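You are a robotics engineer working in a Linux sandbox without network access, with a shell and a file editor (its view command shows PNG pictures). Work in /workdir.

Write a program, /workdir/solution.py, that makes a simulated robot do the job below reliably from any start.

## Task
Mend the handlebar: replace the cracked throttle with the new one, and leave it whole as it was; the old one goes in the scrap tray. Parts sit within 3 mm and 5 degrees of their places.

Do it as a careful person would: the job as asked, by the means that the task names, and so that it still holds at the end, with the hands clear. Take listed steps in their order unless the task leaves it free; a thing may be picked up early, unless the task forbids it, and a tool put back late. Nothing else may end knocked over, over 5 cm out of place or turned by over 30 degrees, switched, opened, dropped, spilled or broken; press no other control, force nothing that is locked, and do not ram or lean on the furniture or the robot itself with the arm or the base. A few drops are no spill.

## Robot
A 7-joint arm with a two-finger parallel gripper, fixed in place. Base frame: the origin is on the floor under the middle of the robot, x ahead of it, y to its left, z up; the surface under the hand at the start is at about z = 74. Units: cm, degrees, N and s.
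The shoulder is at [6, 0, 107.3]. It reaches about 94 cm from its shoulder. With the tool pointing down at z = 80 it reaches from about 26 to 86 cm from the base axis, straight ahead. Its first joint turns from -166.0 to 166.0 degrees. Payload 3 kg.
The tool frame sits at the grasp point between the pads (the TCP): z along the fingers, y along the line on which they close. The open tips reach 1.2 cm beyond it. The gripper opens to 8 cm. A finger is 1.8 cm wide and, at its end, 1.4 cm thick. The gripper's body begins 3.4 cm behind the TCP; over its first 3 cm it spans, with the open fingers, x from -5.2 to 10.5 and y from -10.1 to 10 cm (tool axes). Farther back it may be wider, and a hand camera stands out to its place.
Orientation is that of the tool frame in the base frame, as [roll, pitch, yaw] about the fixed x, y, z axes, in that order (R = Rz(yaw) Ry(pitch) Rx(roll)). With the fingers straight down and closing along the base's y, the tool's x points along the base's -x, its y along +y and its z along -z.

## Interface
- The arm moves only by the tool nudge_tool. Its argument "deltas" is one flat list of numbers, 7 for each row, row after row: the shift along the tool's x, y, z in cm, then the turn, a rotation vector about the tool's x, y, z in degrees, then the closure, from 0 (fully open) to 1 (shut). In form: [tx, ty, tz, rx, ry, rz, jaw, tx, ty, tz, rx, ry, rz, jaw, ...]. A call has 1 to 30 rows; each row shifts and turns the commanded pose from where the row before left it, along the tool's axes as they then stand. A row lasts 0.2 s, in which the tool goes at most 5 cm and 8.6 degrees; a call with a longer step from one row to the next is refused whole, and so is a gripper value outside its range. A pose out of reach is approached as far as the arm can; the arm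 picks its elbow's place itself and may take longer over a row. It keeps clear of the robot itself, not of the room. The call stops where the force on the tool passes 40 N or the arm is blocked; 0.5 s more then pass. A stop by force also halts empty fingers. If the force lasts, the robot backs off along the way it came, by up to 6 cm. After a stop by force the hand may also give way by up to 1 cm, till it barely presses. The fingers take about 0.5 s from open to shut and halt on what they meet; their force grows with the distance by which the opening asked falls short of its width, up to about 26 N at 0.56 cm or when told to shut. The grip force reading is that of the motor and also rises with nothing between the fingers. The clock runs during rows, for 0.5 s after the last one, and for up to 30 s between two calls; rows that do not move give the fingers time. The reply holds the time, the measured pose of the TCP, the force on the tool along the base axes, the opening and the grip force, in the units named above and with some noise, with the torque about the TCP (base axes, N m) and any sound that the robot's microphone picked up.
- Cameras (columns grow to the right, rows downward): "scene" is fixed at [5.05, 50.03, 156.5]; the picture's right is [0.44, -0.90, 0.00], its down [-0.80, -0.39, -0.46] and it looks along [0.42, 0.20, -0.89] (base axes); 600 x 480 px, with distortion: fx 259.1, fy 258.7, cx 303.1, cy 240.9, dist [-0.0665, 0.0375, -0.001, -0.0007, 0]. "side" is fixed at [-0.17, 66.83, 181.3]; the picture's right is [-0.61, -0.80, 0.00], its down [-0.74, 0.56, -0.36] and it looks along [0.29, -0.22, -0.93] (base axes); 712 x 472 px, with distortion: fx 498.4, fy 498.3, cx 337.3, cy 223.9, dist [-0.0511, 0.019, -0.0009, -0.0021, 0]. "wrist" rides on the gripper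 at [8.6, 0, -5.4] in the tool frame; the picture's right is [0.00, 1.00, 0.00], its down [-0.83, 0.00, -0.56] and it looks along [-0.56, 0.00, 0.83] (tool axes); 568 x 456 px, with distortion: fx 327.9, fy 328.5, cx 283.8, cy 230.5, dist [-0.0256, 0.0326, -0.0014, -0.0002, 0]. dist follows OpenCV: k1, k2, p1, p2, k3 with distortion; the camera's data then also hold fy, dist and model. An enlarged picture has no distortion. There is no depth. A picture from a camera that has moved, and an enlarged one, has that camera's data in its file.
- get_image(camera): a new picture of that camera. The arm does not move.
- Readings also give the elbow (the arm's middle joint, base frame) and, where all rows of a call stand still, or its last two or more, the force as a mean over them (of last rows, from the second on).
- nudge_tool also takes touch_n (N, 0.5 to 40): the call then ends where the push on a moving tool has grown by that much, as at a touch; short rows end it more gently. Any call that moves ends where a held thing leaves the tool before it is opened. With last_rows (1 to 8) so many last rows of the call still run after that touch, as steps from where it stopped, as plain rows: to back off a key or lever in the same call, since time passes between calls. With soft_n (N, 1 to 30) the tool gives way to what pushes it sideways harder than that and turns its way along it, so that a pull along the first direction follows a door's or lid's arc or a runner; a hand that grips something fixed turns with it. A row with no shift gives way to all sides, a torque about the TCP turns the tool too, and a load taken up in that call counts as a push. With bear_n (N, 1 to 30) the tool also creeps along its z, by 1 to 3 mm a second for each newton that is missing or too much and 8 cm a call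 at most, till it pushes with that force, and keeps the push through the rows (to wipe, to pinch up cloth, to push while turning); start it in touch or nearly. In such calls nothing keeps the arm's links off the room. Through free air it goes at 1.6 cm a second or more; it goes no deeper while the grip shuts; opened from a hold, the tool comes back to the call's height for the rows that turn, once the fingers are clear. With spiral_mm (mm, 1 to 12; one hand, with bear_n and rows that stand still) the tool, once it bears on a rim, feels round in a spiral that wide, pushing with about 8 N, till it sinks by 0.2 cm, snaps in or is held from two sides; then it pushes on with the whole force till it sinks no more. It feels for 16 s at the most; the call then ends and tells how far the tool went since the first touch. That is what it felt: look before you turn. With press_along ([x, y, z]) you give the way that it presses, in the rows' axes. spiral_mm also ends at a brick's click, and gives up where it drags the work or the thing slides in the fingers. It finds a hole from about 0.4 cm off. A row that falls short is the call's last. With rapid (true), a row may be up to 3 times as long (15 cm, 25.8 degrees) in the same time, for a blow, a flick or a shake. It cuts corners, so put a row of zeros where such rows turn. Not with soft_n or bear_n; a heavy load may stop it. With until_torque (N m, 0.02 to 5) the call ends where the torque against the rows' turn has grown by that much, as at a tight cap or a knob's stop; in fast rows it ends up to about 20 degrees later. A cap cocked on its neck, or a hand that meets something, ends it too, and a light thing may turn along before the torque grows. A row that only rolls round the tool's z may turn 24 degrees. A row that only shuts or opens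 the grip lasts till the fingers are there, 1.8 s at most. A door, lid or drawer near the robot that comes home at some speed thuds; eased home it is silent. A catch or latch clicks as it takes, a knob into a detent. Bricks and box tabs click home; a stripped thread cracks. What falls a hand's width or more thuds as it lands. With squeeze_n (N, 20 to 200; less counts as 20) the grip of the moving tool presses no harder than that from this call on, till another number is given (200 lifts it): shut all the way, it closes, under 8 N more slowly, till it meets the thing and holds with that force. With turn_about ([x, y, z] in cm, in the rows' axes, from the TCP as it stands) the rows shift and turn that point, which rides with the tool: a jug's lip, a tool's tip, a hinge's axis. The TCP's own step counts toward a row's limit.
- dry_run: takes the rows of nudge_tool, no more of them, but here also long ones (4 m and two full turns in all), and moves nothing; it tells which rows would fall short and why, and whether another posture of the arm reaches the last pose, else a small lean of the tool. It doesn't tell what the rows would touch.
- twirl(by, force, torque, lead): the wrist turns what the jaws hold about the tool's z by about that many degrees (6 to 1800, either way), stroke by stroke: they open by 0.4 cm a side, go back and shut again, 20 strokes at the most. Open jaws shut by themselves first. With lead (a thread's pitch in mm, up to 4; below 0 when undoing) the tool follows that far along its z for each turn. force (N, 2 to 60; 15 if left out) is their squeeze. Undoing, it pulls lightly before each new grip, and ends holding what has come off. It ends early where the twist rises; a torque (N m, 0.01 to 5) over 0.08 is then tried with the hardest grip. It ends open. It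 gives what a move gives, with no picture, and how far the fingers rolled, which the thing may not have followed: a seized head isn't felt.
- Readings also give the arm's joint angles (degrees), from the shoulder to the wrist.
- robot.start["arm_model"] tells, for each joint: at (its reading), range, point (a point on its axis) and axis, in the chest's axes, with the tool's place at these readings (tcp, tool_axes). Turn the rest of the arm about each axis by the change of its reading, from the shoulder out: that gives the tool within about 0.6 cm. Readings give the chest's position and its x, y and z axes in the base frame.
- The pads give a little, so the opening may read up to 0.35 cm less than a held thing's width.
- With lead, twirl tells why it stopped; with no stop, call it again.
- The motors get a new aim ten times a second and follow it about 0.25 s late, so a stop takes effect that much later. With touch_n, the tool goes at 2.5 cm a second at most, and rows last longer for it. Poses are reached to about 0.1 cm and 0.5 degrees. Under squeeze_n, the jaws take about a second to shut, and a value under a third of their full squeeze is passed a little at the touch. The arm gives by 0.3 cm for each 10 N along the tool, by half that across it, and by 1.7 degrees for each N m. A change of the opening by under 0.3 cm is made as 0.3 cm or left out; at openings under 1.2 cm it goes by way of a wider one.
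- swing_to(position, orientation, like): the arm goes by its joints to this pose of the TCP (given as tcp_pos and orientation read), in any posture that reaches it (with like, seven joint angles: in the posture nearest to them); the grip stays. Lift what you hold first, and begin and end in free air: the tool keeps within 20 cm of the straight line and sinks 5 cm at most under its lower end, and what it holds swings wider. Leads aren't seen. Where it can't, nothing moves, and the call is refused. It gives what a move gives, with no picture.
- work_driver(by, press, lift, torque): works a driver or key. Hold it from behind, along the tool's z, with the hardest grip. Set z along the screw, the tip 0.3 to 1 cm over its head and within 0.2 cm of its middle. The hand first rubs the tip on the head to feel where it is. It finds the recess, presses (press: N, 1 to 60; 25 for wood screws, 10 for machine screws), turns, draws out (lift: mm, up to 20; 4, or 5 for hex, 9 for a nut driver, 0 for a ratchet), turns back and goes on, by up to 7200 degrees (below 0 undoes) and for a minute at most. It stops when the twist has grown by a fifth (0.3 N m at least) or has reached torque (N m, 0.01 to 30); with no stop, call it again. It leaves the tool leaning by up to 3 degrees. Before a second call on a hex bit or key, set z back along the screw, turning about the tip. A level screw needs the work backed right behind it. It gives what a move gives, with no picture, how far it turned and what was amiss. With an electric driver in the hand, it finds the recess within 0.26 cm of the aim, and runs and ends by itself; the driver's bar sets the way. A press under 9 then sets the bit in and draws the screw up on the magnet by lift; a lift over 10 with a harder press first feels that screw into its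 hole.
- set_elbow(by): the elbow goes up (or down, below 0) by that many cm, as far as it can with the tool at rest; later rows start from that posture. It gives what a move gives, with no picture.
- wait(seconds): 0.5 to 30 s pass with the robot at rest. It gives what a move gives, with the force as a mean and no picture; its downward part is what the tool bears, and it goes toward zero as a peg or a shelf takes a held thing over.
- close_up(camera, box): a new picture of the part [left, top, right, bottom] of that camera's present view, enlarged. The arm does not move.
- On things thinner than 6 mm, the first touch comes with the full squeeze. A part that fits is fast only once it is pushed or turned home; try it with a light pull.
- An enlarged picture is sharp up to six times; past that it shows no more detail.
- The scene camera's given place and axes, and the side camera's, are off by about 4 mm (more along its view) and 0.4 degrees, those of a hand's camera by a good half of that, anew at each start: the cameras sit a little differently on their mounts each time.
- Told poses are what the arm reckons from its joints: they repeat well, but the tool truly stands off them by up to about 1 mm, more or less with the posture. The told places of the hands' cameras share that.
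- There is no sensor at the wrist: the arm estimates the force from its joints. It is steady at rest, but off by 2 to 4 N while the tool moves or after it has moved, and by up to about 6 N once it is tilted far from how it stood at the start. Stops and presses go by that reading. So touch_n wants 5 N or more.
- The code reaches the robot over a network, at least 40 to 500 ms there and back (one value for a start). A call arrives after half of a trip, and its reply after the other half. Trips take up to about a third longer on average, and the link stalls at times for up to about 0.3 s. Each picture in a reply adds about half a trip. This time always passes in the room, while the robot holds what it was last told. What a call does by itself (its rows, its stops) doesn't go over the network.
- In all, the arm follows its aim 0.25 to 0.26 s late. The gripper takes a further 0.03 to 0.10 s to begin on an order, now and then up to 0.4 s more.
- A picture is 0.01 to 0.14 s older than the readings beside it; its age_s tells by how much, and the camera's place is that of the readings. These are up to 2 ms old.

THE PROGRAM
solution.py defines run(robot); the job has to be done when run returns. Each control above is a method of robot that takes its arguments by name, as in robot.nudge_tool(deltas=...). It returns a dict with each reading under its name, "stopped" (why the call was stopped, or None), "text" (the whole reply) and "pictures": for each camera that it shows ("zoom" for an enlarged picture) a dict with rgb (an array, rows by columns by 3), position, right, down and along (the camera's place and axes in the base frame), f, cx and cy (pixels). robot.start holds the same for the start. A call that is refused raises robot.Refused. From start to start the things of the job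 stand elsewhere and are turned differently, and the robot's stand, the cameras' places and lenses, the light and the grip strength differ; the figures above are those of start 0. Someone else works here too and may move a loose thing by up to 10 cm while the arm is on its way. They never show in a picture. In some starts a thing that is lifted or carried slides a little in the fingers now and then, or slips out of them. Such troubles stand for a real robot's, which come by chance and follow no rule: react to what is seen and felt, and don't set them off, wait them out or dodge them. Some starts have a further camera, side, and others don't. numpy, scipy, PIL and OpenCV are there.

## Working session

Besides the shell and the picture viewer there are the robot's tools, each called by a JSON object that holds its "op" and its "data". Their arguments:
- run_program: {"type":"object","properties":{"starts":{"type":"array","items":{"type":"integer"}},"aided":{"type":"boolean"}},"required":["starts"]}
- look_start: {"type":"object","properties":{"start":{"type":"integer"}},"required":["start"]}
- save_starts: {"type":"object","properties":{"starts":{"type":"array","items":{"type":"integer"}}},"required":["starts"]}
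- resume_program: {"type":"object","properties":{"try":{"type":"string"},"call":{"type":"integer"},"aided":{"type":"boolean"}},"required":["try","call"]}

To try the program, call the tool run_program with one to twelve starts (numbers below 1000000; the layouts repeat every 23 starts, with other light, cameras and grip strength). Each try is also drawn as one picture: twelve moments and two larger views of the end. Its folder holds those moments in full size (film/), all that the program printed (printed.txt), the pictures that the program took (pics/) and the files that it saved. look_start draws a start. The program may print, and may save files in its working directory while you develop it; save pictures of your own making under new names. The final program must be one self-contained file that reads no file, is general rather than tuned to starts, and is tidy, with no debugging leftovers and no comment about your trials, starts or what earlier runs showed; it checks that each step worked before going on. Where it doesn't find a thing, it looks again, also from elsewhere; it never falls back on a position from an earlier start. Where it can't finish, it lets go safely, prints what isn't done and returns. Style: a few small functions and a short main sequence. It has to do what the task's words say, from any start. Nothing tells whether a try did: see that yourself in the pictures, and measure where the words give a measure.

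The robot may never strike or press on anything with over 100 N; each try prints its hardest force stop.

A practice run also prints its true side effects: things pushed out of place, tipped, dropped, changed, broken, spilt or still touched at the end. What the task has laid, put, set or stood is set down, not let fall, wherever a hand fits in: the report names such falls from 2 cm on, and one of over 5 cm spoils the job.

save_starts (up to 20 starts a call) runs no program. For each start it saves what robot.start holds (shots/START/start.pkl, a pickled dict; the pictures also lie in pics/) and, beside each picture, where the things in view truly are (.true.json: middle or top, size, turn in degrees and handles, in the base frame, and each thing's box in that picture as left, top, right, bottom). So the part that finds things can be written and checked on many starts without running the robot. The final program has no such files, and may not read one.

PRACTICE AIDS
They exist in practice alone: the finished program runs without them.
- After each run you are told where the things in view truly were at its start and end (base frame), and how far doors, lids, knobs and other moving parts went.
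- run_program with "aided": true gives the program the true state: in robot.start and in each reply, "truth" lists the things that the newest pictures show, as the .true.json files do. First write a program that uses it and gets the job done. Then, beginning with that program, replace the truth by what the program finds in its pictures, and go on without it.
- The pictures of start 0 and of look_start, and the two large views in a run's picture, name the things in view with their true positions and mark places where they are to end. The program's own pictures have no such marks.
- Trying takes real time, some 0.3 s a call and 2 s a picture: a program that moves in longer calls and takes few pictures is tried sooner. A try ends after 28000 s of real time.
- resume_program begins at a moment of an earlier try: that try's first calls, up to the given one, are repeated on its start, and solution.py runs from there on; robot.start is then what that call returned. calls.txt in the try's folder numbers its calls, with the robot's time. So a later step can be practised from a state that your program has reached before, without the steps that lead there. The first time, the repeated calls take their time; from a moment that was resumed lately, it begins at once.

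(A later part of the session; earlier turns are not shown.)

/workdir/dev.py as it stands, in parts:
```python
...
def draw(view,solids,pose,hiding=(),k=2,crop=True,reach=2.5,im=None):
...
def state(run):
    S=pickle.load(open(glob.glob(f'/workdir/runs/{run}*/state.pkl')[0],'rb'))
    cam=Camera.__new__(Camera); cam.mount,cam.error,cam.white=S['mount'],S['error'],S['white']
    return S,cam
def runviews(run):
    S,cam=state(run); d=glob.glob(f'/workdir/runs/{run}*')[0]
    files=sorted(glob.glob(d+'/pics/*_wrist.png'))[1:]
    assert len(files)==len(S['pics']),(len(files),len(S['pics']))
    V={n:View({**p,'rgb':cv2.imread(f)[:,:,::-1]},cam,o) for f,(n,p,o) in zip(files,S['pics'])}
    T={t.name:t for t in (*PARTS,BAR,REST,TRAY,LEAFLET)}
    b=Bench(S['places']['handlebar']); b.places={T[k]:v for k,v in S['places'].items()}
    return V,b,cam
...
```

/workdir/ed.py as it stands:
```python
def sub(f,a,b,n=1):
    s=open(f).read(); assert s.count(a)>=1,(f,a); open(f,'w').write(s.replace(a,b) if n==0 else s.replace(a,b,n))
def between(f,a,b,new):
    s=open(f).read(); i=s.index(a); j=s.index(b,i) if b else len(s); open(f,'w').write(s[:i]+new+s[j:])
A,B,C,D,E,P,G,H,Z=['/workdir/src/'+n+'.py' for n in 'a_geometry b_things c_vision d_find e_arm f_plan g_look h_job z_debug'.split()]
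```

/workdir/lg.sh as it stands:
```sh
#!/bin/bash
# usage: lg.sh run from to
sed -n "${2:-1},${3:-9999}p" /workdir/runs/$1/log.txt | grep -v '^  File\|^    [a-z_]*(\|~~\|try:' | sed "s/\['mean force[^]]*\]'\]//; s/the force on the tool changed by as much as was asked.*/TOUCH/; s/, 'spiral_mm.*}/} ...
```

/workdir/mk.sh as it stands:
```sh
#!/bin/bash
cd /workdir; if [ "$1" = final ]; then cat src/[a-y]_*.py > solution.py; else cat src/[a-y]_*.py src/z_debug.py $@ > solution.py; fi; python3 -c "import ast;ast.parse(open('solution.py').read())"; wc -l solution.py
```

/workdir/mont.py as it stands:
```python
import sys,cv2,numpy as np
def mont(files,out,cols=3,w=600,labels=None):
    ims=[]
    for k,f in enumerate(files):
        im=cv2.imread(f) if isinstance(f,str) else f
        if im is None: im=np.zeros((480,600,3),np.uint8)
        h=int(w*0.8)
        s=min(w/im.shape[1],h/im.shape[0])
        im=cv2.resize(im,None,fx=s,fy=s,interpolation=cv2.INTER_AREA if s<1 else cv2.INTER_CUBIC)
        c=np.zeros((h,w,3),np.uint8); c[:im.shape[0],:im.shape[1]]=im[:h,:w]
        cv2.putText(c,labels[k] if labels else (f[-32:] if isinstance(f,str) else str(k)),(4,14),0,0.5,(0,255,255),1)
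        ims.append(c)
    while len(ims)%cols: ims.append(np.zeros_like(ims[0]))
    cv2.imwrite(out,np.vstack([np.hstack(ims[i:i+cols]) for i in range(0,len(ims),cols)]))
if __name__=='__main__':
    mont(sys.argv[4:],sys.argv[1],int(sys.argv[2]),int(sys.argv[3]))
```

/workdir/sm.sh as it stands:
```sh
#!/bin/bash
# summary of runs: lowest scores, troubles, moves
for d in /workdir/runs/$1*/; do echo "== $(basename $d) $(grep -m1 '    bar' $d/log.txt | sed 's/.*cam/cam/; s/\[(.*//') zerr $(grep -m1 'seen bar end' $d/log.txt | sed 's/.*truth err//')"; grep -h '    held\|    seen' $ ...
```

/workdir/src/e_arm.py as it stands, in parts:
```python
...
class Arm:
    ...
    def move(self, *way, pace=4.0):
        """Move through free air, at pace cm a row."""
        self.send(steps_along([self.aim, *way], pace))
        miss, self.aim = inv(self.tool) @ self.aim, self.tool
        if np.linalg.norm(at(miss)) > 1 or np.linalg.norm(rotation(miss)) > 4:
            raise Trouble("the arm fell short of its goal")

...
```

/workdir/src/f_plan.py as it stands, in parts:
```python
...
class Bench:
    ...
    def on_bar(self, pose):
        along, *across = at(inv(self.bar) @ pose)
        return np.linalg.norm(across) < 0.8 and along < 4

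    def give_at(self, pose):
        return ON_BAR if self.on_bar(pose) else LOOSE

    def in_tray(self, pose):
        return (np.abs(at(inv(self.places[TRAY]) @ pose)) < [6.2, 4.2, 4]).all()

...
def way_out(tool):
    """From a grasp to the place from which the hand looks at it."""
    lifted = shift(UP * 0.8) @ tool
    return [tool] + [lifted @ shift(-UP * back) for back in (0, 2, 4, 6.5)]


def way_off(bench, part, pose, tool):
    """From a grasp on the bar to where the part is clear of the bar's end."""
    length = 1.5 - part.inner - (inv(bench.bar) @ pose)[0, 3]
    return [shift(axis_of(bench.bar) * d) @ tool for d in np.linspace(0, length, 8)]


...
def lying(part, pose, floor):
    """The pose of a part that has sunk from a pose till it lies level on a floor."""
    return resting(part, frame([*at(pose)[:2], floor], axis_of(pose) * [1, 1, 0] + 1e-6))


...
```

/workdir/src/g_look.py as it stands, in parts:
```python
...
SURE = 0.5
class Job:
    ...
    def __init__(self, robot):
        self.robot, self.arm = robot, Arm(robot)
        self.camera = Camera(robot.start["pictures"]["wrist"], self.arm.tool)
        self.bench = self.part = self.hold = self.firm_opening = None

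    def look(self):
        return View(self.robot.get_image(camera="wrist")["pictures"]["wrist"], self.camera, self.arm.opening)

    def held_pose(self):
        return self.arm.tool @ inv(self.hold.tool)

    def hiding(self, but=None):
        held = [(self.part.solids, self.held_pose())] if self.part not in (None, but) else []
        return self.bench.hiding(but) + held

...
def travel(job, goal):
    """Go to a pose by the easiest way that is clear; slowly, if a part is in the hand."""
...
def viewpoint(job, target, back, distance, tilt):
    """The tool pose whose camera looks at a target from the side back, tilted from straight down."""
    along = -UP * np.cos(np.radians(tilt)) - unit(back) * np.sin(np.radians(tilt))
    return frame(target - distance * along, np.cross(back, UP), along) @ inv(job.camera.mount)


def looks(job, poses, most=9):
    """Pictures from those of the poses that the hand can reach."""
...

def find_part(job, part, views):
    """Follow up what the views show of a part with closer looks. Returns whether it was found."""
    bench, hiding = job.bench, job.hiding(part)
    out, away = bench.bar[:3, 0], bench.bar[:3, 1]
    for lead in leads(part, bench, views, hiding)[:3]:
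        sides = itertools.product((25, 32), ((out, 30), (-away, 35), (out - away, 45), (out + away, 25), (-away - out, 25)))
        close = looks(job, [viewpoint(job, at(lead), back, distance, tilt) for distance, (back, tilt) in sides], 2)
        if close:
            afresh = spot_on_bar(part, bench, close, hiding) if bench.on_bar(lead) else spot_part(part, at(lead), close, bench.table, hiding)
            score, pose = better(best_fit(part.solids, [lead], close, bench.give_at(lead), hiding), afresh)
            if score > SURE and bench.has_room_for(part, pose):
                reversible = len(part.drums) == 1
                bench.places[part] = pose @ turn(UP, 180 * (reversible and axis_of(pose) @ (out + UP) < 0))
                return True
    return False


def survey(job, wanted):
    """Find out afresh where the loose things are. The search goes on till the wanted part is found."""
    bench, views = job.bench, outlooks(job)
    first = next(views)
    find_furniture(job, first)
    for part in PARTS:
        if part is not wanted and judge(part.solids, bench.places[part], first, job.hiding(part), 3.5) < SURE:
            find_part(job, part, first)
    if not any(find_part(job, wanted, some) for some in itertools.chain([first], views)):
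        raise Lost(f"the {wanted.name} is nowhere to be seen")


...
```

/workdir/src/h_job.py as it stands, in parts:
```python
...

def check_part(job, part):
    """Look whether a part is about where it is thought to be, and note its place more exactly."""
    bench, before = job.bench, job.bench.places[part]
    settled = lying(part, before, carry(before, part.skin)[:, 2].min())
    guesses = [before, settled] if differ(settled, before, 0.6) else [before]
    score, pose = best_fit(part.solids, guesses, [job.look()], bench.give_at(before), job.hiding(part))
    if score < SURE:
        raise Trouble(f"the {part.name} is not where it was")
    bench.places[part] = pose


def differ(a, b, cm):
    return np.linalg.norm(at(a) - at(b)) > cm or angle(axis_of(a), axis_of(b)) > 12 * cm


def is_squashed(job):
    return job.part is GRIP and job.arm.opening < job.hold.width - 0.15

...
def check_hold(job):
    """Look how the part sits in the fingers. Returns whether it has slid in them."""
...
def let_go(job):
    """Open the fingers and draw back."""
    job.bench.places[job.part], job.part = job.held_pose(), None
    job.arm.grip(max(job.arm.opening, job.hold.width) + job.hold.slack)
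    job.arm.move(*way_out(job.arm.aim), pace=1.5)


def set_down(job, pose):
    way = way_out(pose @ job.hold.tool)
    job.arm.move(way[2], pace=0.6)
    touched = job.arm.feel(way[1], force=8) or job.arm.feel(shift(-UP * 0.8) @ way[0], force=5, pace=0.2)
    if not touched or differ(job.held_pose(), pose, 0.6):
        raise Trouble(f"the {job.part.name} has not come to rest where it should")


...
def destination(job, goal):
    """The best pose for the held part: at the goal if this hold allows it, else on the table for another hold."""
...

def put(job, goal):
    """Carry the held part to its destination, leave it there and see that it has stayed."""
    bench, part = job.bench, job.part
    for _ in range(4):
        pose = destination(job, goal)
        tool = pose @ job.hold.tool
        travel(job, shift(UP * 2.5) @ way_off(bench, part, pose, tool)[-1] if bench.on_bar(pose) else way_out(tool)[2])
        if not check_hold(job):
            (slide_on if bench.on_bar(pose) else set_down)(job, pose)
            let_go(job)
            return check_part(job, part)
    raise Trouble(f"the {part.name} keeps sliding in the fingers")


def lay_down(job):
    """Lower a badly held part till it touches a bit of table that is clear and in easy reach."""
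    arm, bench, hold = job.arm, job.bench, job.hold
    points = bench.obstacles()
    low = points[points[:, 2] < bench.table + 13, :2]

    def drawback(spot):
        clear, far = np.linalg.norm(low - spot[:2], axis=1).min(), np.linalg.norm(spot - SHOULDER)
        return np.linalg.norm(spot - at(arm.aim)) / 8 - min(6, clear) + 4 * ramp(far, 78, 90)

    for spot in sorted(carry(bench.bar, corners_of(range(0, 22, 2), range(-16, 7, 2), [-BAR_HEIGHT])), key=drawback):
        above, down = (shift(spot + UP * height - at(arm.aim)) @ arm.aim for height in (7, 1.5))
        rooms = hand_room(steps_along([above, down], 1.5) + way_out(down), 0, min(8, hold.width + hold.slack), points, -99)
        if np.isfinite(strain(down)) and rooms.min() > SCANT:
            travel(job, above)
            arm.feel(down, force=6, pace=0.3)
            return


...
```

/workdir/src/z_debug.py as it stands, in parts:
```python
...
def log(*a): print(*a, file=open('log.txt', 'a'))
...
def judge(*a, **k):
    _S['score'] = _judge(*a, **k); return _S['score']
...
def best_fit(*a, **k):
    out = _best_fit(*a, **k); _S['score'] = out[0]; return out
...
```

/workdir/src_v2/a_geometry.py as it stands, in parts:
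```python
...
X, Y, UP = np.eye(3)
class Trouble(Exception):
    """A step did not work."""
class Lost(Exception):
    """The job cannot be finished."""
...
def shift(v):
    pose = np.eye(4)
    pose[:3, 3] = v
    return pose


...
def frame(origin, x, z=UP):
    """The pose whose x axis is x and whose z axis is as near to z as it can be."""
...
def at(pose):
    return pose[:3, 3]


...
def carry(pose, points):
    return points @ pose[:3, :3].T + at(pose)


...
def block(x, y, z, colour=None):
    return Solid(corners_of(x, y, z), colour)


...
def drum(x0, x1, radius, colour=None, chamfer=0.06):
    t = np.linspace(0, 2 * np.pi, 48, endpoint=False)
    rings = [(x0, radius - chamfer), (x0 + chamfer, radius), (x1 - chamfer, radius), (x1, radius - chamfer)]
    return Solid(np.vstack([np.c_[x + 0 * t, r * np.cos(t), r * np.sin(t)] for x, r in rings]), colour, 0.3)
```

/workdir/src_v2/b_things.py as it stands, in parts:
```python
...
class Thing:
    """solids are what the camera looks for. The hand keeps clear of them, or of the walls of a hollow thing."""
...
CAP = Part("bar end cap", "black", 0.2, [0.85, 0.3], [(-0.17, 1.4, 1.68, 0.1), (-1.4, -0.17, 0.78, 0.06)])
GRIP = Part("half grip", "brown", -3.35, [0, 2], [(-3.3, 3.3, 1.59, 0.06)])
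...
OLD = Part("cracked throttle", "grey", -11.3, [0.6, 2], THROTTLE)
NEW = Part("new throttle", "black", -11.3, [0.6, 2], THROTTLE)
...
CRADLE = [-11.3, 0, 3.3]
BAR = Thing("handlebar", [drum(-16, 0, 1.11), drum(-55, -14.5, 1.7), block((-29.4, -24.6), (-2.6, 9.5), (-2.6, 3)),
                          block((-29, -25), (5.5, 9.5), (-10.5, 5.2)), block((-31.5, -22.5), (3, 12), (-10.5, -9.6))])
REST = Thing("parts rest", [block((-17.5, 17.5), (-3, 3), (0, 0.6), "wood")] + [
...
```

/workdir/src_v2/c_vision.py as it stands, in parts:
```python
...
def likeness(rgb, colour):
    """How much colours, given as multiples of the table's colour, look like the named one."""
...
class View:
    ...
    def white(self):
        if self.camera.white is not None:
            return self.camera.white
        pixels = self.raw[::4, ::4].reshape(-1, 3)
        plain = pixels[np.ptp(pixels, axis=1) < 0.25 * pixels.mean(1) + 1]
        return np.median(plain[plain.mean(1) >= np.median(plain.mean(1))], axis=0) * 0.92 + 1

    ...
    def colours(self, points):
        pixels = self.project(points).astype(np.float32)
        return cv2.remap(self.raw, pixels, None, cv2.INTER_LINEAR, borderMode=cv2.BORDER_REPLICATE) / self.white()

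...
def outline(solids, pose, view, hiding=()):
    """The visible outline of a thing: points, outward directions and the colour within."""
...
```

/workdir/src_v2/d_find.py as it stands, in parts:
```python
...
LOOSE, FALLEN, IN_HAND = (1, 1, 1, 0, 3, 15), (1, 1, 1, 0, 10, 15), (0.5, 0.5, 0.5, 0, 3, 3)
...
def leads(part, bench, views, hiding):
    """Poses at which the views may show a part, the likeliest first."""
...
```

{"op": "run_program", "data": {"starts": [31,20,9,4], "aided": true}}

```text
start 31: the program ran to its end; ended at 460 s after 215 calls; force stops 0; side effects: none; picture: runs/031_start31/film.png
truly, at the start (base frame, cm): new throttle middle [37.9, 35.7, 77.3], turned -40.0 degrees; spacer collar middle [57.1, 44.2, 84.5], turned 45.0 degrees; half grip middle [59.9, 41.3, 84.5], turned 135.0 degrees; bar end cap middle [62.5, 38.8, 84.5], turned 135.0 degrees; cracked throttle middle [54.3, 46.9, 84.5], turned -45.0 degrees; scrap tray top [47.9, 49.6, 74.4], turned -48.0 degrees; parts rest middle [46.6, 28.5, 75.0], turned -40.0 degrees; scrap tray middle [47.9, 49.6, 75.5], turned -48.0 degrees
truly, at the end (base frame, cm): new throttle middle [54.3, 47.0, 84.5], turned 45.0 degrees; spacer collar middle [57.1, 44.2, 84.5], turned 45.0 degrees; half grip middle [59.9, 41.3, 84.5], turned -135.0 degrees; bar end cap middle [62.5, 38.8, 84.5], turned 45.0 degrees; cracked throttle middle [46.4, 48.7, 76.5], turned 36.0 degrees; scrap tray top [47.9, 49.6, 74.4], turned -48.0 degrees; scrap tray middle [47.9, 49.6, 75.5], turned -48.0 degrees; parts rest middle [46.6, 28.6, 75.0], turned -40.0 degrees; leaflet middle [79.8, 60.5, 87.3], turned -48.0 degrees
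Going over it again: the cracked throttle is not seen in the fingers
Going over it again: stopped in row 5: the held thing left the tool; the commanded pose is now the measured one

start 20: the program ran to its end; ended at 406 s after 192 calls; force stops 0; side effects: none; picture: runs/031_start20/film.png
truly, at the start (base frame, cm): new throttle middle [57.2, 34.4, 77.3], turned -42.0 degrees; spacer collar middle [64.2, 44.2, 84.5], turned 45.0 degrees; half grip middle [67.0, 41.3, 84.5], turned 135.0 degrees; bar end cap middle [69.5, 38.8, 84.5], turned 135.0 degrees; cracked throttle middle [61.4, 46.9, 84.5], turned -45.0 degrees; scrap tray top [36.8, 49.6, 74.4], turned -45.0 degrees; parts rest middle [65.5, 26.8, 75.0], turned -42.0 degrees
truly, at the end (base frame, cm): new throttle middle [61.4, 47.0, 84.5], turned 45.0 degrees; spacer collar middle [64.1, 44.2, 84.5], turned -135.0 degrees; half grip middle [67.0, 41.3, 84.5], turned -135.0 degrees; bar end cap middle [69.5, 38.8, 84.5], turned 45.0 degrees; cracked throttle middle [36.5, 49.0, 76.5], turned 102.0 degrees; scrap tray top [36.8, 49.6, 74.4], turned -45.0 degrees; scrap tray middle [36.8, 49.6, 75.5], turned -45.0 degrees; parts rest middle [65.5, 26.7, 75.0], turned -42.0 degrees
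Going over it again: the new throttle is slipping out of the fingers

start 9: the program ran to its end; ended at 315 s after 161 calls; force stops 0; side effects: none; picture: runs/031_start9/film.png
truly, at the start (base frame, cm): new throttle middle [37.3, 17.5, 77.3], turned -41.0 degrees; spacer collar middle [53.6, 26.5, 84.5], turned 45.0 degrees; half grip middle [56.4, 23.6, 84.5], turned 135.0 degrees; bar end cap middle [58.9, 21.1, 84.5], turned 135.0 degrees; cracked throttle middle [50.8, 29.3, 84.5], turned -45.0 degrees; scrap tray top [53.6, 31.8, 74.4], turned 155.0 degrees
truly, at the end (base frame, cm): new throttle middle [50.8, 29.3, 84.5], turned -135.0 degrees; spacer collar middle [53.5, 26.5, 84.5], turned 45.0 degrees; half grip middle [56.4, 23.7, 84.5], turned -135.0 degrees; bar end cap middle [58.9, 21.1, 84.5], turned -135.0 degrees; cracked throttle middle [53.7, 31.8, 76.5], turned -148.0 degrees; scrap tray top [53.6, 31.8, 74.4], turned 155.0 degrees; scrap tray middle [53.6, 31.8, 75.5], turned 155.0 degrees; parts rest middle [45.8, 10.0, 75.0], turned -41.0 degrees; leaflet middle [73.5, 45.5, 87.3], turned -47.0 degrees

start 4: the program ran to its end; ended at 313 s after 163 calls; force stops 0; side effects: none; picture: runs/031_start4/film.png
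truly, at the start (base frame, cm): new throttle middle [51.5, -41.4, 77.3], turned -122.0 degrees; spacer collar middle [54.8, -53.6, 84.5], turned -45.0 degrees; half grip middle [51.9, -56.4, 84.5], turned 45.0 degrees; bar end cap middle [49.4, -58.9, 84.5], turned 45.0 degrees; cracked throttle middle [57.5, -50.8, 84.5], turned -135.0 degrees; scrap tray top [60.2, -26.2, 74.4], turned -135.0 degrees; scrap tray middle [60.2, -26.2, 75.5], turned -135.0 degrees
truly, at the end (base frame, cm): new throttle middle [57.6, -50.8, 84.5], turned 135.0 degrees; spacer collar middle [54.8, -53.5, 84.5], turned 135.0 degrees; half grip middle [51.9, -56.4, 84.5], turned -44.0 degrees; bar end cap middle [49.4, -58.9, 84.5], turned -45.0 degrees; cracked throttle middle [59.5, -25.9, 76.5], turned -11.0 degrees; scrap tray top [60.2, -26.2, 74.4], turned -135.0 degrees; scrap tray middle [60.2, -26.2, 75.5], turned -135.0 degrees; parts rest middle [45.6, -51.0, 75.0], turned -122.0 degrees
```

```bash
cd /workdir; ./sm.sh 031; cat > tr.sh <<'E'
#!/bin/bash
# context of each trouble in a run
for n in $(grep -n '^TROUBLE' /workdir/runs/$1/log.txt | cut -d: -f1); do /workdir/lg.sh $1 $((n-${2:-6})) $((n+${3:-12})) 150; echo ------; done
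E
chmod +x tr.sh; ./tr.sh 031_start31 6 8; ./tr.sh 031_start20 8 22;  grep 'seen new' runs/031_start31/log.txt
```

```text
== 031_start20 cam [-0.09  0.2  -0.63] [0.02 0.06 0.02]  zerr  [-0.04 -0.06  0.09]
0.73 held half grip in tool ;0.78 seen new throttle ;0.79 held bar end cap in tool ;
TROUBLE the new throttle is slipping out of the fingers
== 031_start31 cam [ 0.2  -0.09  0.19] [0.05 0.13 0.05]  zerr  [-0.04 -0.03 -0.05]
0.18 held cracked throttle in tool ;0.63 seen new throttle ;0.64 seen cracked throttle ;
TROUBLE the cracked throttle is not seen in the fingers
TROUBLE stopped in row 5: the held thing left the tool; the commanded pose is now the measured one
== 031_start4 cam [ 0.1  -0.13 -0.62] [ 0.29 -0.02 -0.02]  zerr  [ 0.03 -0.02  0.02]
0.68 seen cracked throttle ;0.70 seen cracked throttle ;0.77 seen new throttle ;
== 031_start9 cam [0.08 0.21 0.1 ] [0.08 0.23 0.1 ]  zerr  [-0.27 -0.    0.02]
0.64 seen cracked throttle ;0.73 seen half grip ;0.77 held half grip in tool ;
  #70 120s tcp [-9.39  0.04  0.25] err [ 0.01  0.03 -0.06] F [ 1. -2.  3.] op 3.4 24.8  
  #71 126s tcp [6.71 0.11 0.4 ] err [0.07 0.09 0.09] F [-3.  2.  1.] op 3.4 24.3  
  #72 133s tcp [-13.53  -4.54  -1.58] err [ 0.02 -0.01  0.06] F [-1.  1.  0.] op 3.4 25.0  
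  #73 134s tcp [-14.06  -3.2   -3.37] err [0.   0.01 0.03] F [-2.  0. -1.] op 3.4 24.6  
check_hold
      true in tool [-1.87  0.02 -0.12] 76.0 64
TROUBLE the cracked throttle is not seen in the fingers
    held cracked throttle in tool [-1.97  0.   -0.05] ax [0.98 0.   0.17] at [-14.21  -4.82  -4.47] ax[0.04 0.9  0.43] score 0.18 truth err [-0.04 -0.
get_clear
  #75 136s tcp [-13.63  -4.43  -0.99] err [-0.03 -0.07  0.01] F [-1.  2. -1.] op 3.4 25.2  
lay_down
  #76 140s tcp [ 3.99 -5.89 -3.57] err [-0.01  0.11 -0.07] F [-3.  1. -0.] op 3.4 24.7  
  #77 143s tcp [ 3.93 -5.89 -6.15] err [-0.07  0.11  2.85] F [-1.  2.  2.] op 3.4 25.1 {'touch_n': 6} ['stopped in row 11: TOUCH
let_go
  #78 144s tcp [ 3.94 -5.9  -6.16] err [ 0.01 -0.01 -0.01] F [-1.  1.  1.] op 5.12 0.0  
------
check_part spacer collar
    seen spacer collar [  0.44 -18.05  -6.96] ax[ 1.    0.09 -0.01] score 1.00 truth err [ 0.04  0.02 -0.01]
  #128 267s tcp [  0.79 -17.91  -1.79] err [-0.03  0.12  0.07] F [-0. -0.  2.] op 5.1 0.1  
  #129 270s tcp [  0.77 -18.02  -6.71] err [-0.03 -0.   -0.05] F [-1.  1.  3.] op 5.1 0.0 {'touch_n': 8} 
  #130 272s tcp [  0.77 -18.05  -6.69] err [-0.03 -0.03 -0.03] F [-0. -0.  2.] op 3.48 24.4  
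  #131 274s tcp [  0.77 -18.07  -3.9 ] err [-0.03 -0.05 -0.04] F [-1.  1. -2.] op 0.0 19.1  ['stopped in row 5: the held thing left the tool; the comm
TROUBLE stopped in row 5: the held thing left the tool; the commanded pose is now the measured one
get_clear
let_go
  #132 275s tcp [  0.76 -18.06  -3.91] err [-0.01  0.01 -0.01] F [-1.  1. -2.] op 5.16 0.1  
  #133 277s tcp [  0.78 -18.15   3.36] err [-0.02 -0.08 -0.04] F [-1.  2.  0.] op 5.16 0.0  
survey spacer collar
  #134 280s tcp [-13.99 -11.99  24.02] err [0.01 0.01 0.02] F [-0.  1.  1.] op 5.16 0.0  
  #136 282s tcp [  1.92 -16.53  22.63] err [-0.08  0.08  0.02] F [-2.  3.  1.] op 5.16 0.1  
  #138 286s tcp [ 6.98 -7.93 19.28] err [ 0.01  0.05 -0.05] F [-1. -0.  2.] op 5.16 0.0  
------
  #89 166s tcp [-30.35 -16.76  -0.42] err [-0.01  0.01 -0.  ] F [-1. -1.  1.] op 5.12 0.1  
  #90 170s tcp [ -4.94 -11.82   0.31] err [-0.04  0.    0.  ] F [-2.  0. -0.] op 5.12 0.0  
check_part new throttle
    seen new throttle [ -5.46 -11.82  -7.13] ax[1.   0.05 0.01] score 1.00 truth err [-0.15 -0.04  0.17]
  #92 171s tcp [ -4.97 -11.82  -2.02] err [-0.09 -0.02  0.01] F [-3. -1.  0.] op 5.12 0.1  
  #93 174s tcp [ -4.75 -11.8   -6.78] err [ 0.11 -0.    0.05] F [-0.  0. -1.] op 5.12 0.1 {'touch_n': 8} 
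  #94 176s tcp [ -4.75 -11.8   -6.77] err [ 0.11 -0.    0.06] F [-0. -0. -1.] op 3.41 24.8  
  #95 178s tcp [ -4.8  -11.83  -3.95] err [ 0.07 -0.04  0.08] F [-2.  2. -1.] op 3.22 24.7  
TROUBLE the new throttle is slipping out of the fingers
get_clear
  #96 180s tcp [ -4.85 -11.81  -1.19] err [-0.03  0.03 -0.04] F [-2. -0. -3.] op 3.22 25.0  
lay_down
  #97 184s tcp [ 6.12 -1.96 -3.51] err [ 0.13  0.04 -0.01] F [-1.  1.  1.] op 3.22 25.3  
  #98 187s tcp [ 6.02 -1.86 -6.64] err [0.03 0.14 2.36] F [-2. -1.  0.] op 3.22 25.5 {'touch_n': 6} ['stopped in row 14: TOUCH
let_go
  #99 188s tcp [ 6.   -1.97 -6.63] err [-0.02 -0.11  0.01] F [-1. -0. -0.] op 5.12 0.0  
  #100 190s tcp [ 5.94 -1.98  0.66] err [-0.01 -0.1   0.  ] F [-2. -1.  1.] op 5.12 0.0  
survey new throttle
  #101 194s tcp [-14.05 -11.96  24.  ] err [-0.05  0.04 -0.  ] F [-3.  0.  1.] op 5.12 0.2  
  #103 196s tcp [  1.98 -16.55  22.62] err [ 0.01 -0.02  0.03] F [-2.  1.  1.] op 5.12 0.1  
  #105 200s tcp [ 6.82 -7.89 19.31] err [-0.02  0.1  -0.02] F [-1. -0.  0.] op 5.12 0.1  
find_part new throttle 
  #107 218s tcp [10.07 -2.84  6.93] err [ 0.01 -0.07 -0.01] F [-2. -2.  1.] op 5.12 0.0  
  #109 222s tcp [ 5.79 -8.47  6.45] err [ 0.03 -0.02 -0.06] F [-1. -0.  0.] op 5.12 0.1  
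    seen new throttle [ 5.79 -2.84 -8.41] ax[ 0.99  0.08 -0.1 ] score 0.87 truth err [-0.08  0.02  0.07]
    bar [69.29 38.96 84.59] [ 0.71 -0.71 -0.  ] cam [-0.09  0.2  -0.63] [0.02 0.06 0.02] [('parts rest', '[  5.94 -11.3  -10.55] ax[1.   0.05 0.  ]'),
pick_up new throttle 
  #111 225s tcp [ 5.8  -8.47  6.45] err [ 0.01 -0.01  0.  ] F [-0. -0.  1.] op 5.12 0.1  
  #112 229s tcp [ 5.87 -2.92 -0.82] err [0.   0.03 0.07] F [-0.  1.  1.] op 5.12 0.1  
check_part new throttle
    seen new throttle [ 5.75 -2.84 -8.38] ax[ 0.99  0.08 -0.09] score 0.94 truth err [-0.11  0.02  0.11]
------
    seen new throttle [-14.99 -19.52  -7.12] ax[1.   0.09 0.  ] score 0.97 truth err [-0.05  0.05  0.04]
    seen new throttle [-11.35  -0.02  -0.03] ax[ 1. -0.  0.] score 0.80 truth err [-0.07  0.03 -0.08]
    seen new throttle [-11.27  -0.01   0.  ] ax[ 1. -0. -0.] score 0.63 truth err [ 0.01  0.03 -0.05]
    seen new throttle [-11.33   0.    -0.01] ax[1. 0. 0.] score 0.69 truth err [ 0.02 -0.02 -0.05]
```

```bash
cd /workdir; cat > t16.py <<'E'
from dev import *
V,b,cam=runviews('031_start31'); v=V[74]
pose=b.bar@frame([-14.21,-4.82,-4.47],np.array([0.04,0.9,0.43]))
im=draw(v,OLD.solids,pose,crop=False,k=1)
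pts=np.vstack([p-o*0.3 for p,o,c in outline(OLD.solids,pose,v)]); rgb=v.colours(pts[None])[0]; L=np.log(rgb+0.04)
print(np.percentile(np.c_[L[:,0]-L[:,1],L[:,2]-L[:,1],rgb.mean(1)],[10,50,90],axis=0))
cv2.imwrite('pics/a.png',np.hstack([im,cv2.cvtColor((likeness(v.raw/v.white(),'grey')*255).astype(np.uint8),cv2.COLOR_GRAY2BGR)]))
E
python3 t16.py
```

```text
[[ 0.   -0.04  0.21]
 [ 0.01  0.02  0.9 ]
 [ 0.04  0.02  1.03]]
```

View /workdir/pics/a.png

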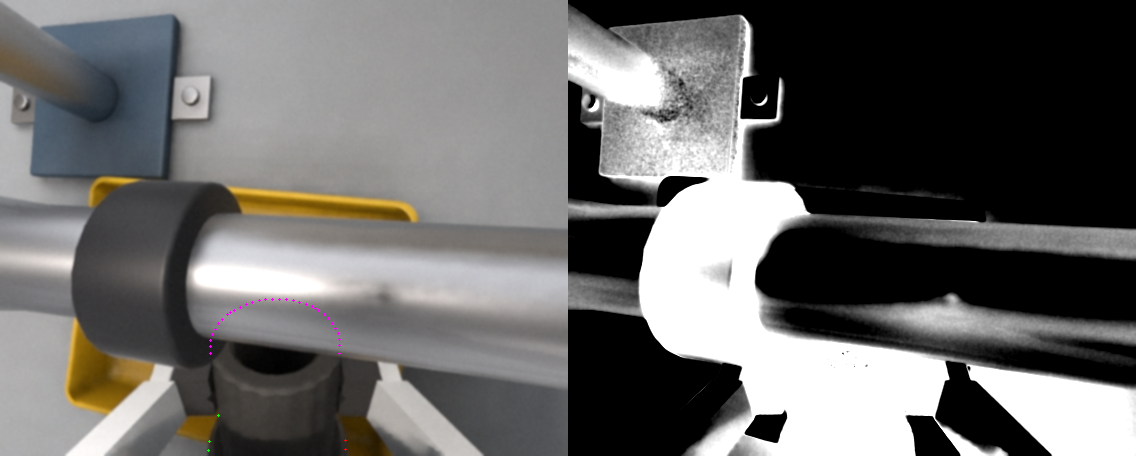

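```bash
cd /workdir; grep -n 'score 0.49' -B4 runs/030_start5/log.txt | cut -c1-150; cat > t16.py <<'E'
from dev import *
V,b,cam=runviews('030_start2'); ims=[]
b.places[CAP]=b.bar@frame([18.47,-20.95,-7.2],np.array([0.94,-0.34,-0.03])); b.places[GRIP]=b.bar@shift([8.7,0,-8.9])
for n in (142,144):
    v=V[n]; s,p=best_fit(CAP.solids,[b.places[CAP]],[v],LOOSE,b.hiding(CAP)); print(s,judge(CAP.solids,b.places[CAP],[v],b.hiding(CAP)))
    ims.append(draw(v,CAP.solids,b.places[CAP],b.hiding(CAP),k=3))
V,b,cam=runviews('030_start5')
for n in sorted(V)[-4:]:
    v=V[n]; print(n,judge(NEW.solids,b.places[NEW],[v],b.hiding(NEW)))
    ims.append(draw(v,NEW.solids,b.places[NEW],b.hiding(NEW),k=3))
ims=[cv2.resize(i,(400,int(400*i.shape[0]/i.shape[1]))) for i in ims]; h=max(i.shape[0] for i in ims)
ims=[np.pad(i,((0,h-i.shape[0]),(0,0),(0,0))) for i in ims]
cv2.imwrite('pics/a.png',np.vstack([np.hstack(ims[:3]),np.hstack(ims[3:])]))
E
python3 t16.py
```

```text
211-  #159 334s tcp [ 6.75 -7.98 19.25] err [-0.11  0.01 -0.02] F [-2. -1. -2.] op 4.92 0.1 q [   5.   58. -101.]  
212-find_part new throttle 
213-  #161 345s tcp [-6.88  0.13 15.46] err [ 0.12 -0.05  0.11] F [-1. -0.  1.] op 4.92 0.0 q [  8.  60. -89.]  
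214-  #163 349s tcp [-11.5   -5.67  14.91] err [-0.09 -0.08 -0.02] F [-1. -2. -1.] op 4.92 0.0 q [14. 55.  1.]  
215:    seen new throttle [-11.32  -0.01  -0.01] ax[1. 0. 0.] score 0.49 truth err [-0.02  0.15 -0.01]Traceback (most recent call last):
  File "/workdir/t16.py", line 5, in <module>
    v=V[n]; s,p=best_fit(CAP.solids,[b.places[CAP]],[v],LOOSE,b.hiding(CAP)); print(s,judge(CAP.solids,b.places[CAP],[v],b.hiding(CAP)))
      ~^^^
KeyError: 142
```

View /workdir/pics/a.png

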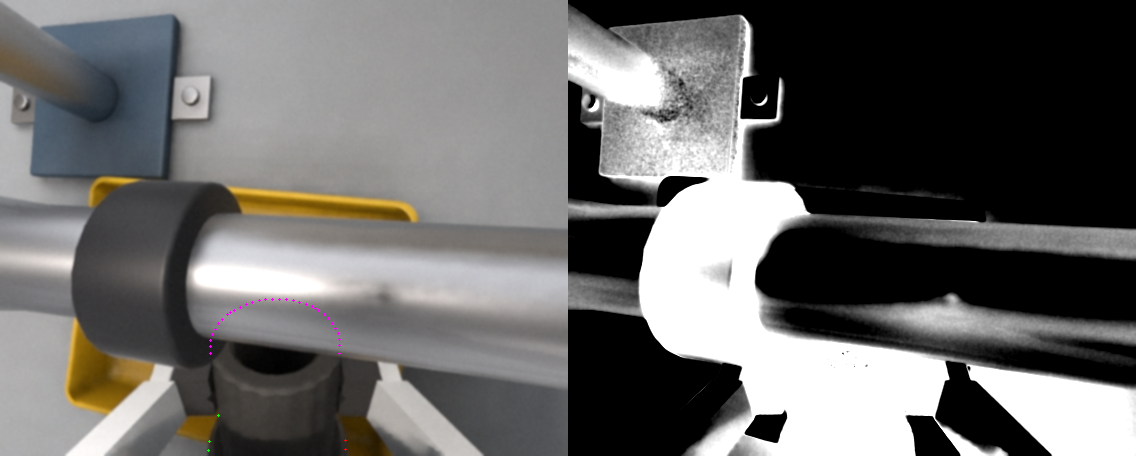

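```bash
cd /workdir; sed -i "s#glob.glob(f'/workdir/runs/{run}\*/state.pkl')\[0\]#f'/workdir/runs/{run}/state.pkl'#; s#d=glob.glob(f'/workdir/runs/{run}\*')\[0\]#d=f'/workdir/runs/{run}'#" dev.py; python3 t16.py
```

```text
0.8238944345124478 0.81483990154867
0.8179807364911432 0.8217795365383364
162 0.7360859987301606
164 0.6835134880734225
166 0.7117393208961755
168 0.6295489220157394
```

View /workdir/pics/a.png

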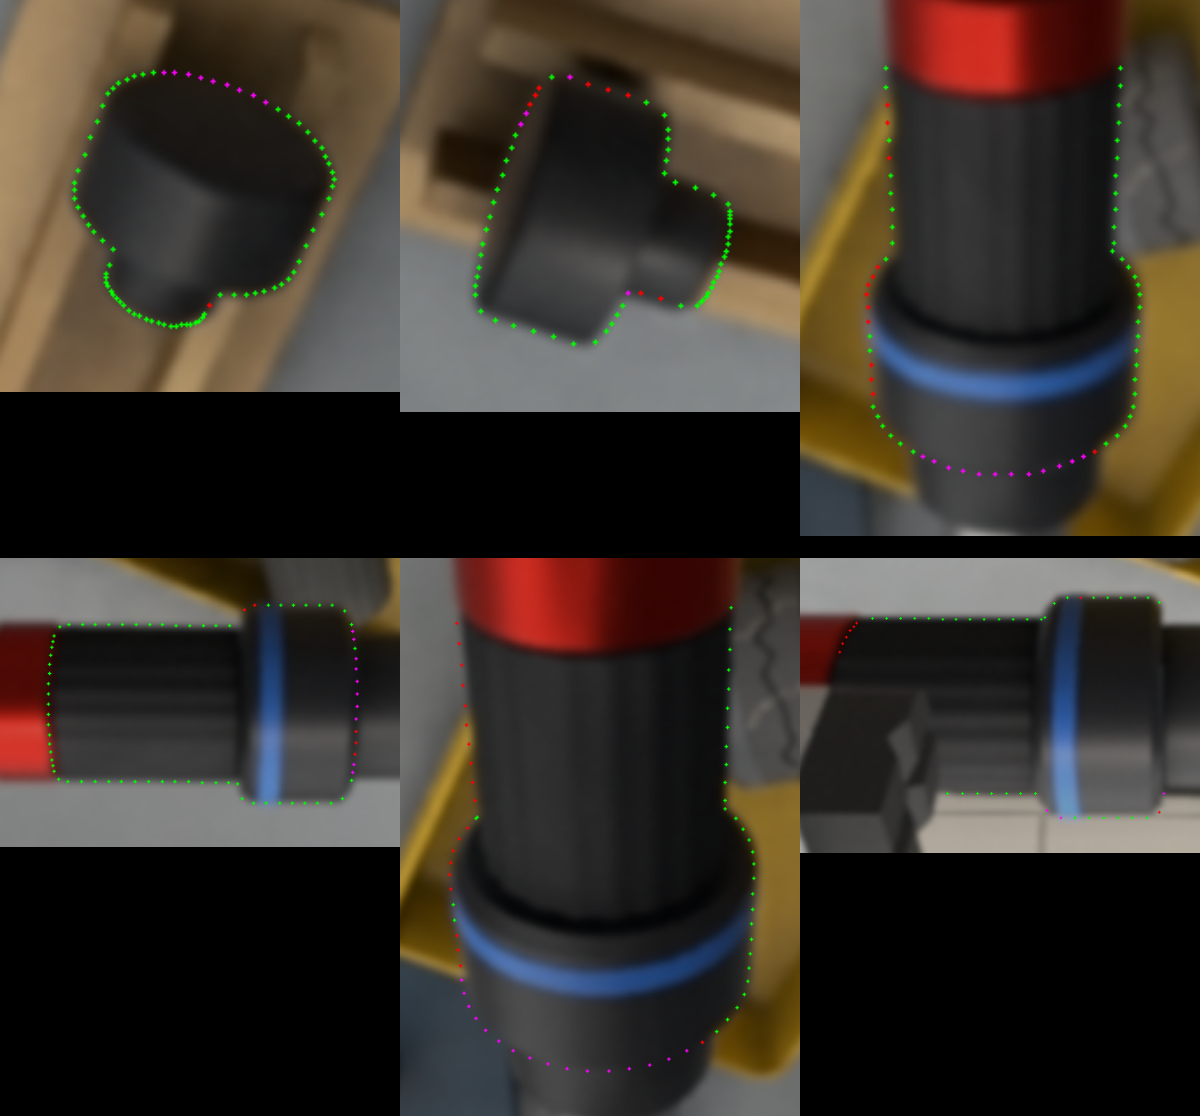

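```bash
cd /workdir; python3 - <<'E'
from ed import *
sub(B,'''BAR = Thing("handlebar", [drum(-16, 0, 1.11), drum(-55, -14.5, 1.7), block((-29.4, -24.6), (-2.6, 9.5), (-2.6, 3)),
                          block((-29, -25), (5.5, 9.5), (-10.5, 5.2)), block((-31.5, -22.5), (3, 12), (-10.5, -9.6))])''',
'''BAR = Thing("handlebar", [drum(-16, 0, 1.11), drum(-17, -14.5, 1.7, "black"), drum(-55, -17, 1.7),
                          block((-29.4, -24.6), (-2.6, 9.5), (-2.6, 3)), block((-29, -25), (5.5, 9.5), (-10.5, 5.2)),
                          block((-31.5, -22.5), (3, 12), (-10.5, -9.6))])''')
between(H,'def check_part(','def differ(','''def check_part(job, part):
    """Look whether a part is about where it is thought to be, and note its place more exactly.

    A part that has just been found from other sides may be hidden from this one.
    """
    bench, before = job.bench, job.bench.places[part]
    settled = lying(part, before, carry(before, part.skin)[:, 2].min())
    guesses = [before, settled] if differ(settled, before, 0.6) else [before]
    score, pose = best_fit(part.solids, guesses, [job.look()], bench.give_at(before), job.hiding(part))
    trusted, job.just_found = job.just_found is part, None
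    if score > SURE:
        bench.places[part] = pose
    elif not trusted:
        raise Trouble(f"the {part.name} is not where it was")


''')
sub(G,'self.bench = self.part = self.hold = self.firm_opening = None','self.bench = self.part = self.hold = self.firm_opening = self.just_found = None')
sub(G,'''    if not any(find_part(job, wanted, some) for some in itertools.chain([first], views)):
        raise Lost(f"the {wanted.name} is nowhere to be seen")
''','''    if not any(find_part(job, wanted, some, k) for k, some in enumerate(itertools.chain([first], views))):
        raise Lost(f"the {wanted.name} is nowhere to be seen")
    job.just_found = wanted
''')
sub(G,'''def find_part(job, part, views):
    """Follow up what the views show of a part with closer looks. Returns whether it was found."""''','''def find_part(job, part, views, side=0):
    """Follow up what the views show of a part with closer looks, from that side on. Returns whether it was found."""''')
sub(G,'''    for lead in leads(part, bench, views, hiding)[:3]:
        sides = itertools.product((25, 32), ((out, 30), (-away, 35), (out - away, 45), (out + away, 25), (-away - out, 25)))
        close = looks(job, [viewpoint(job, at(lead), back, distance, tilt) for distance, (back, tilt) in sides], 2)
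''','''    sides = ((out, 30), (-away, 35), (out - away, 45), (out + away, 25), (-away - out, 25))
    for lead in leads(part, bench, views, hiding)[:3]:
        close = looks(job, [viewpoint(job, at(lead), back, distance, tilt)
                            for distance in (25, 32) for back, tilt in sides[side:] + sides[:side]], 2)
''')
between(H,'def put(','def lay_down(','''def hover(bench, part, pose, tool):
    """Where the hand stops to look at the held part: above the bar's end, above the tray's rim, or just above the place."""
    if bench.on_bar(pose):
        return shift(UP * 2.5) @ way_off(bench, part, pose, tool)[-1]
    return way_out(tool)[-1 if bench.in_tray(pose) else 2]


def put(job, goal):
    """Carry the held part to its destination, leave it there and see that it has stayed."""
    bench, part = job.bench, job.part
    for _ in range(4):
        pose = destination(job, goal)
        travel(job, hover(bench, part, pose, pose @ job.hold.tool))
        if not check_hold(job):
            (slide_on if bench.on_bar(pose) else set_down)(job, pose)
            let_go(job)
            return check_part(job, part)
    raise Trouble(f"the {part.name} keeps sliding in the fingers")


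''')
sub(H,'''    job.bench.places[job.part], job.part = job.held_pose(), None
''','''    job.bench.places[job.part], job.part, job.just_found = job.held_pose(), None, None
''')
sub(H,'    job.arm.move(way[2], pace=0.6)\n','    job.arm.move(way[2], pace=1)\n')
sub(H,'''    job.bench.places[job.part], job.part, job.just_found = job.held_pose(), None, None
''','''    job.bench.places[job.part], job.part = job.held_pose(), None
''')
E
./mk.sh
```

```text
1299 solution.py
```

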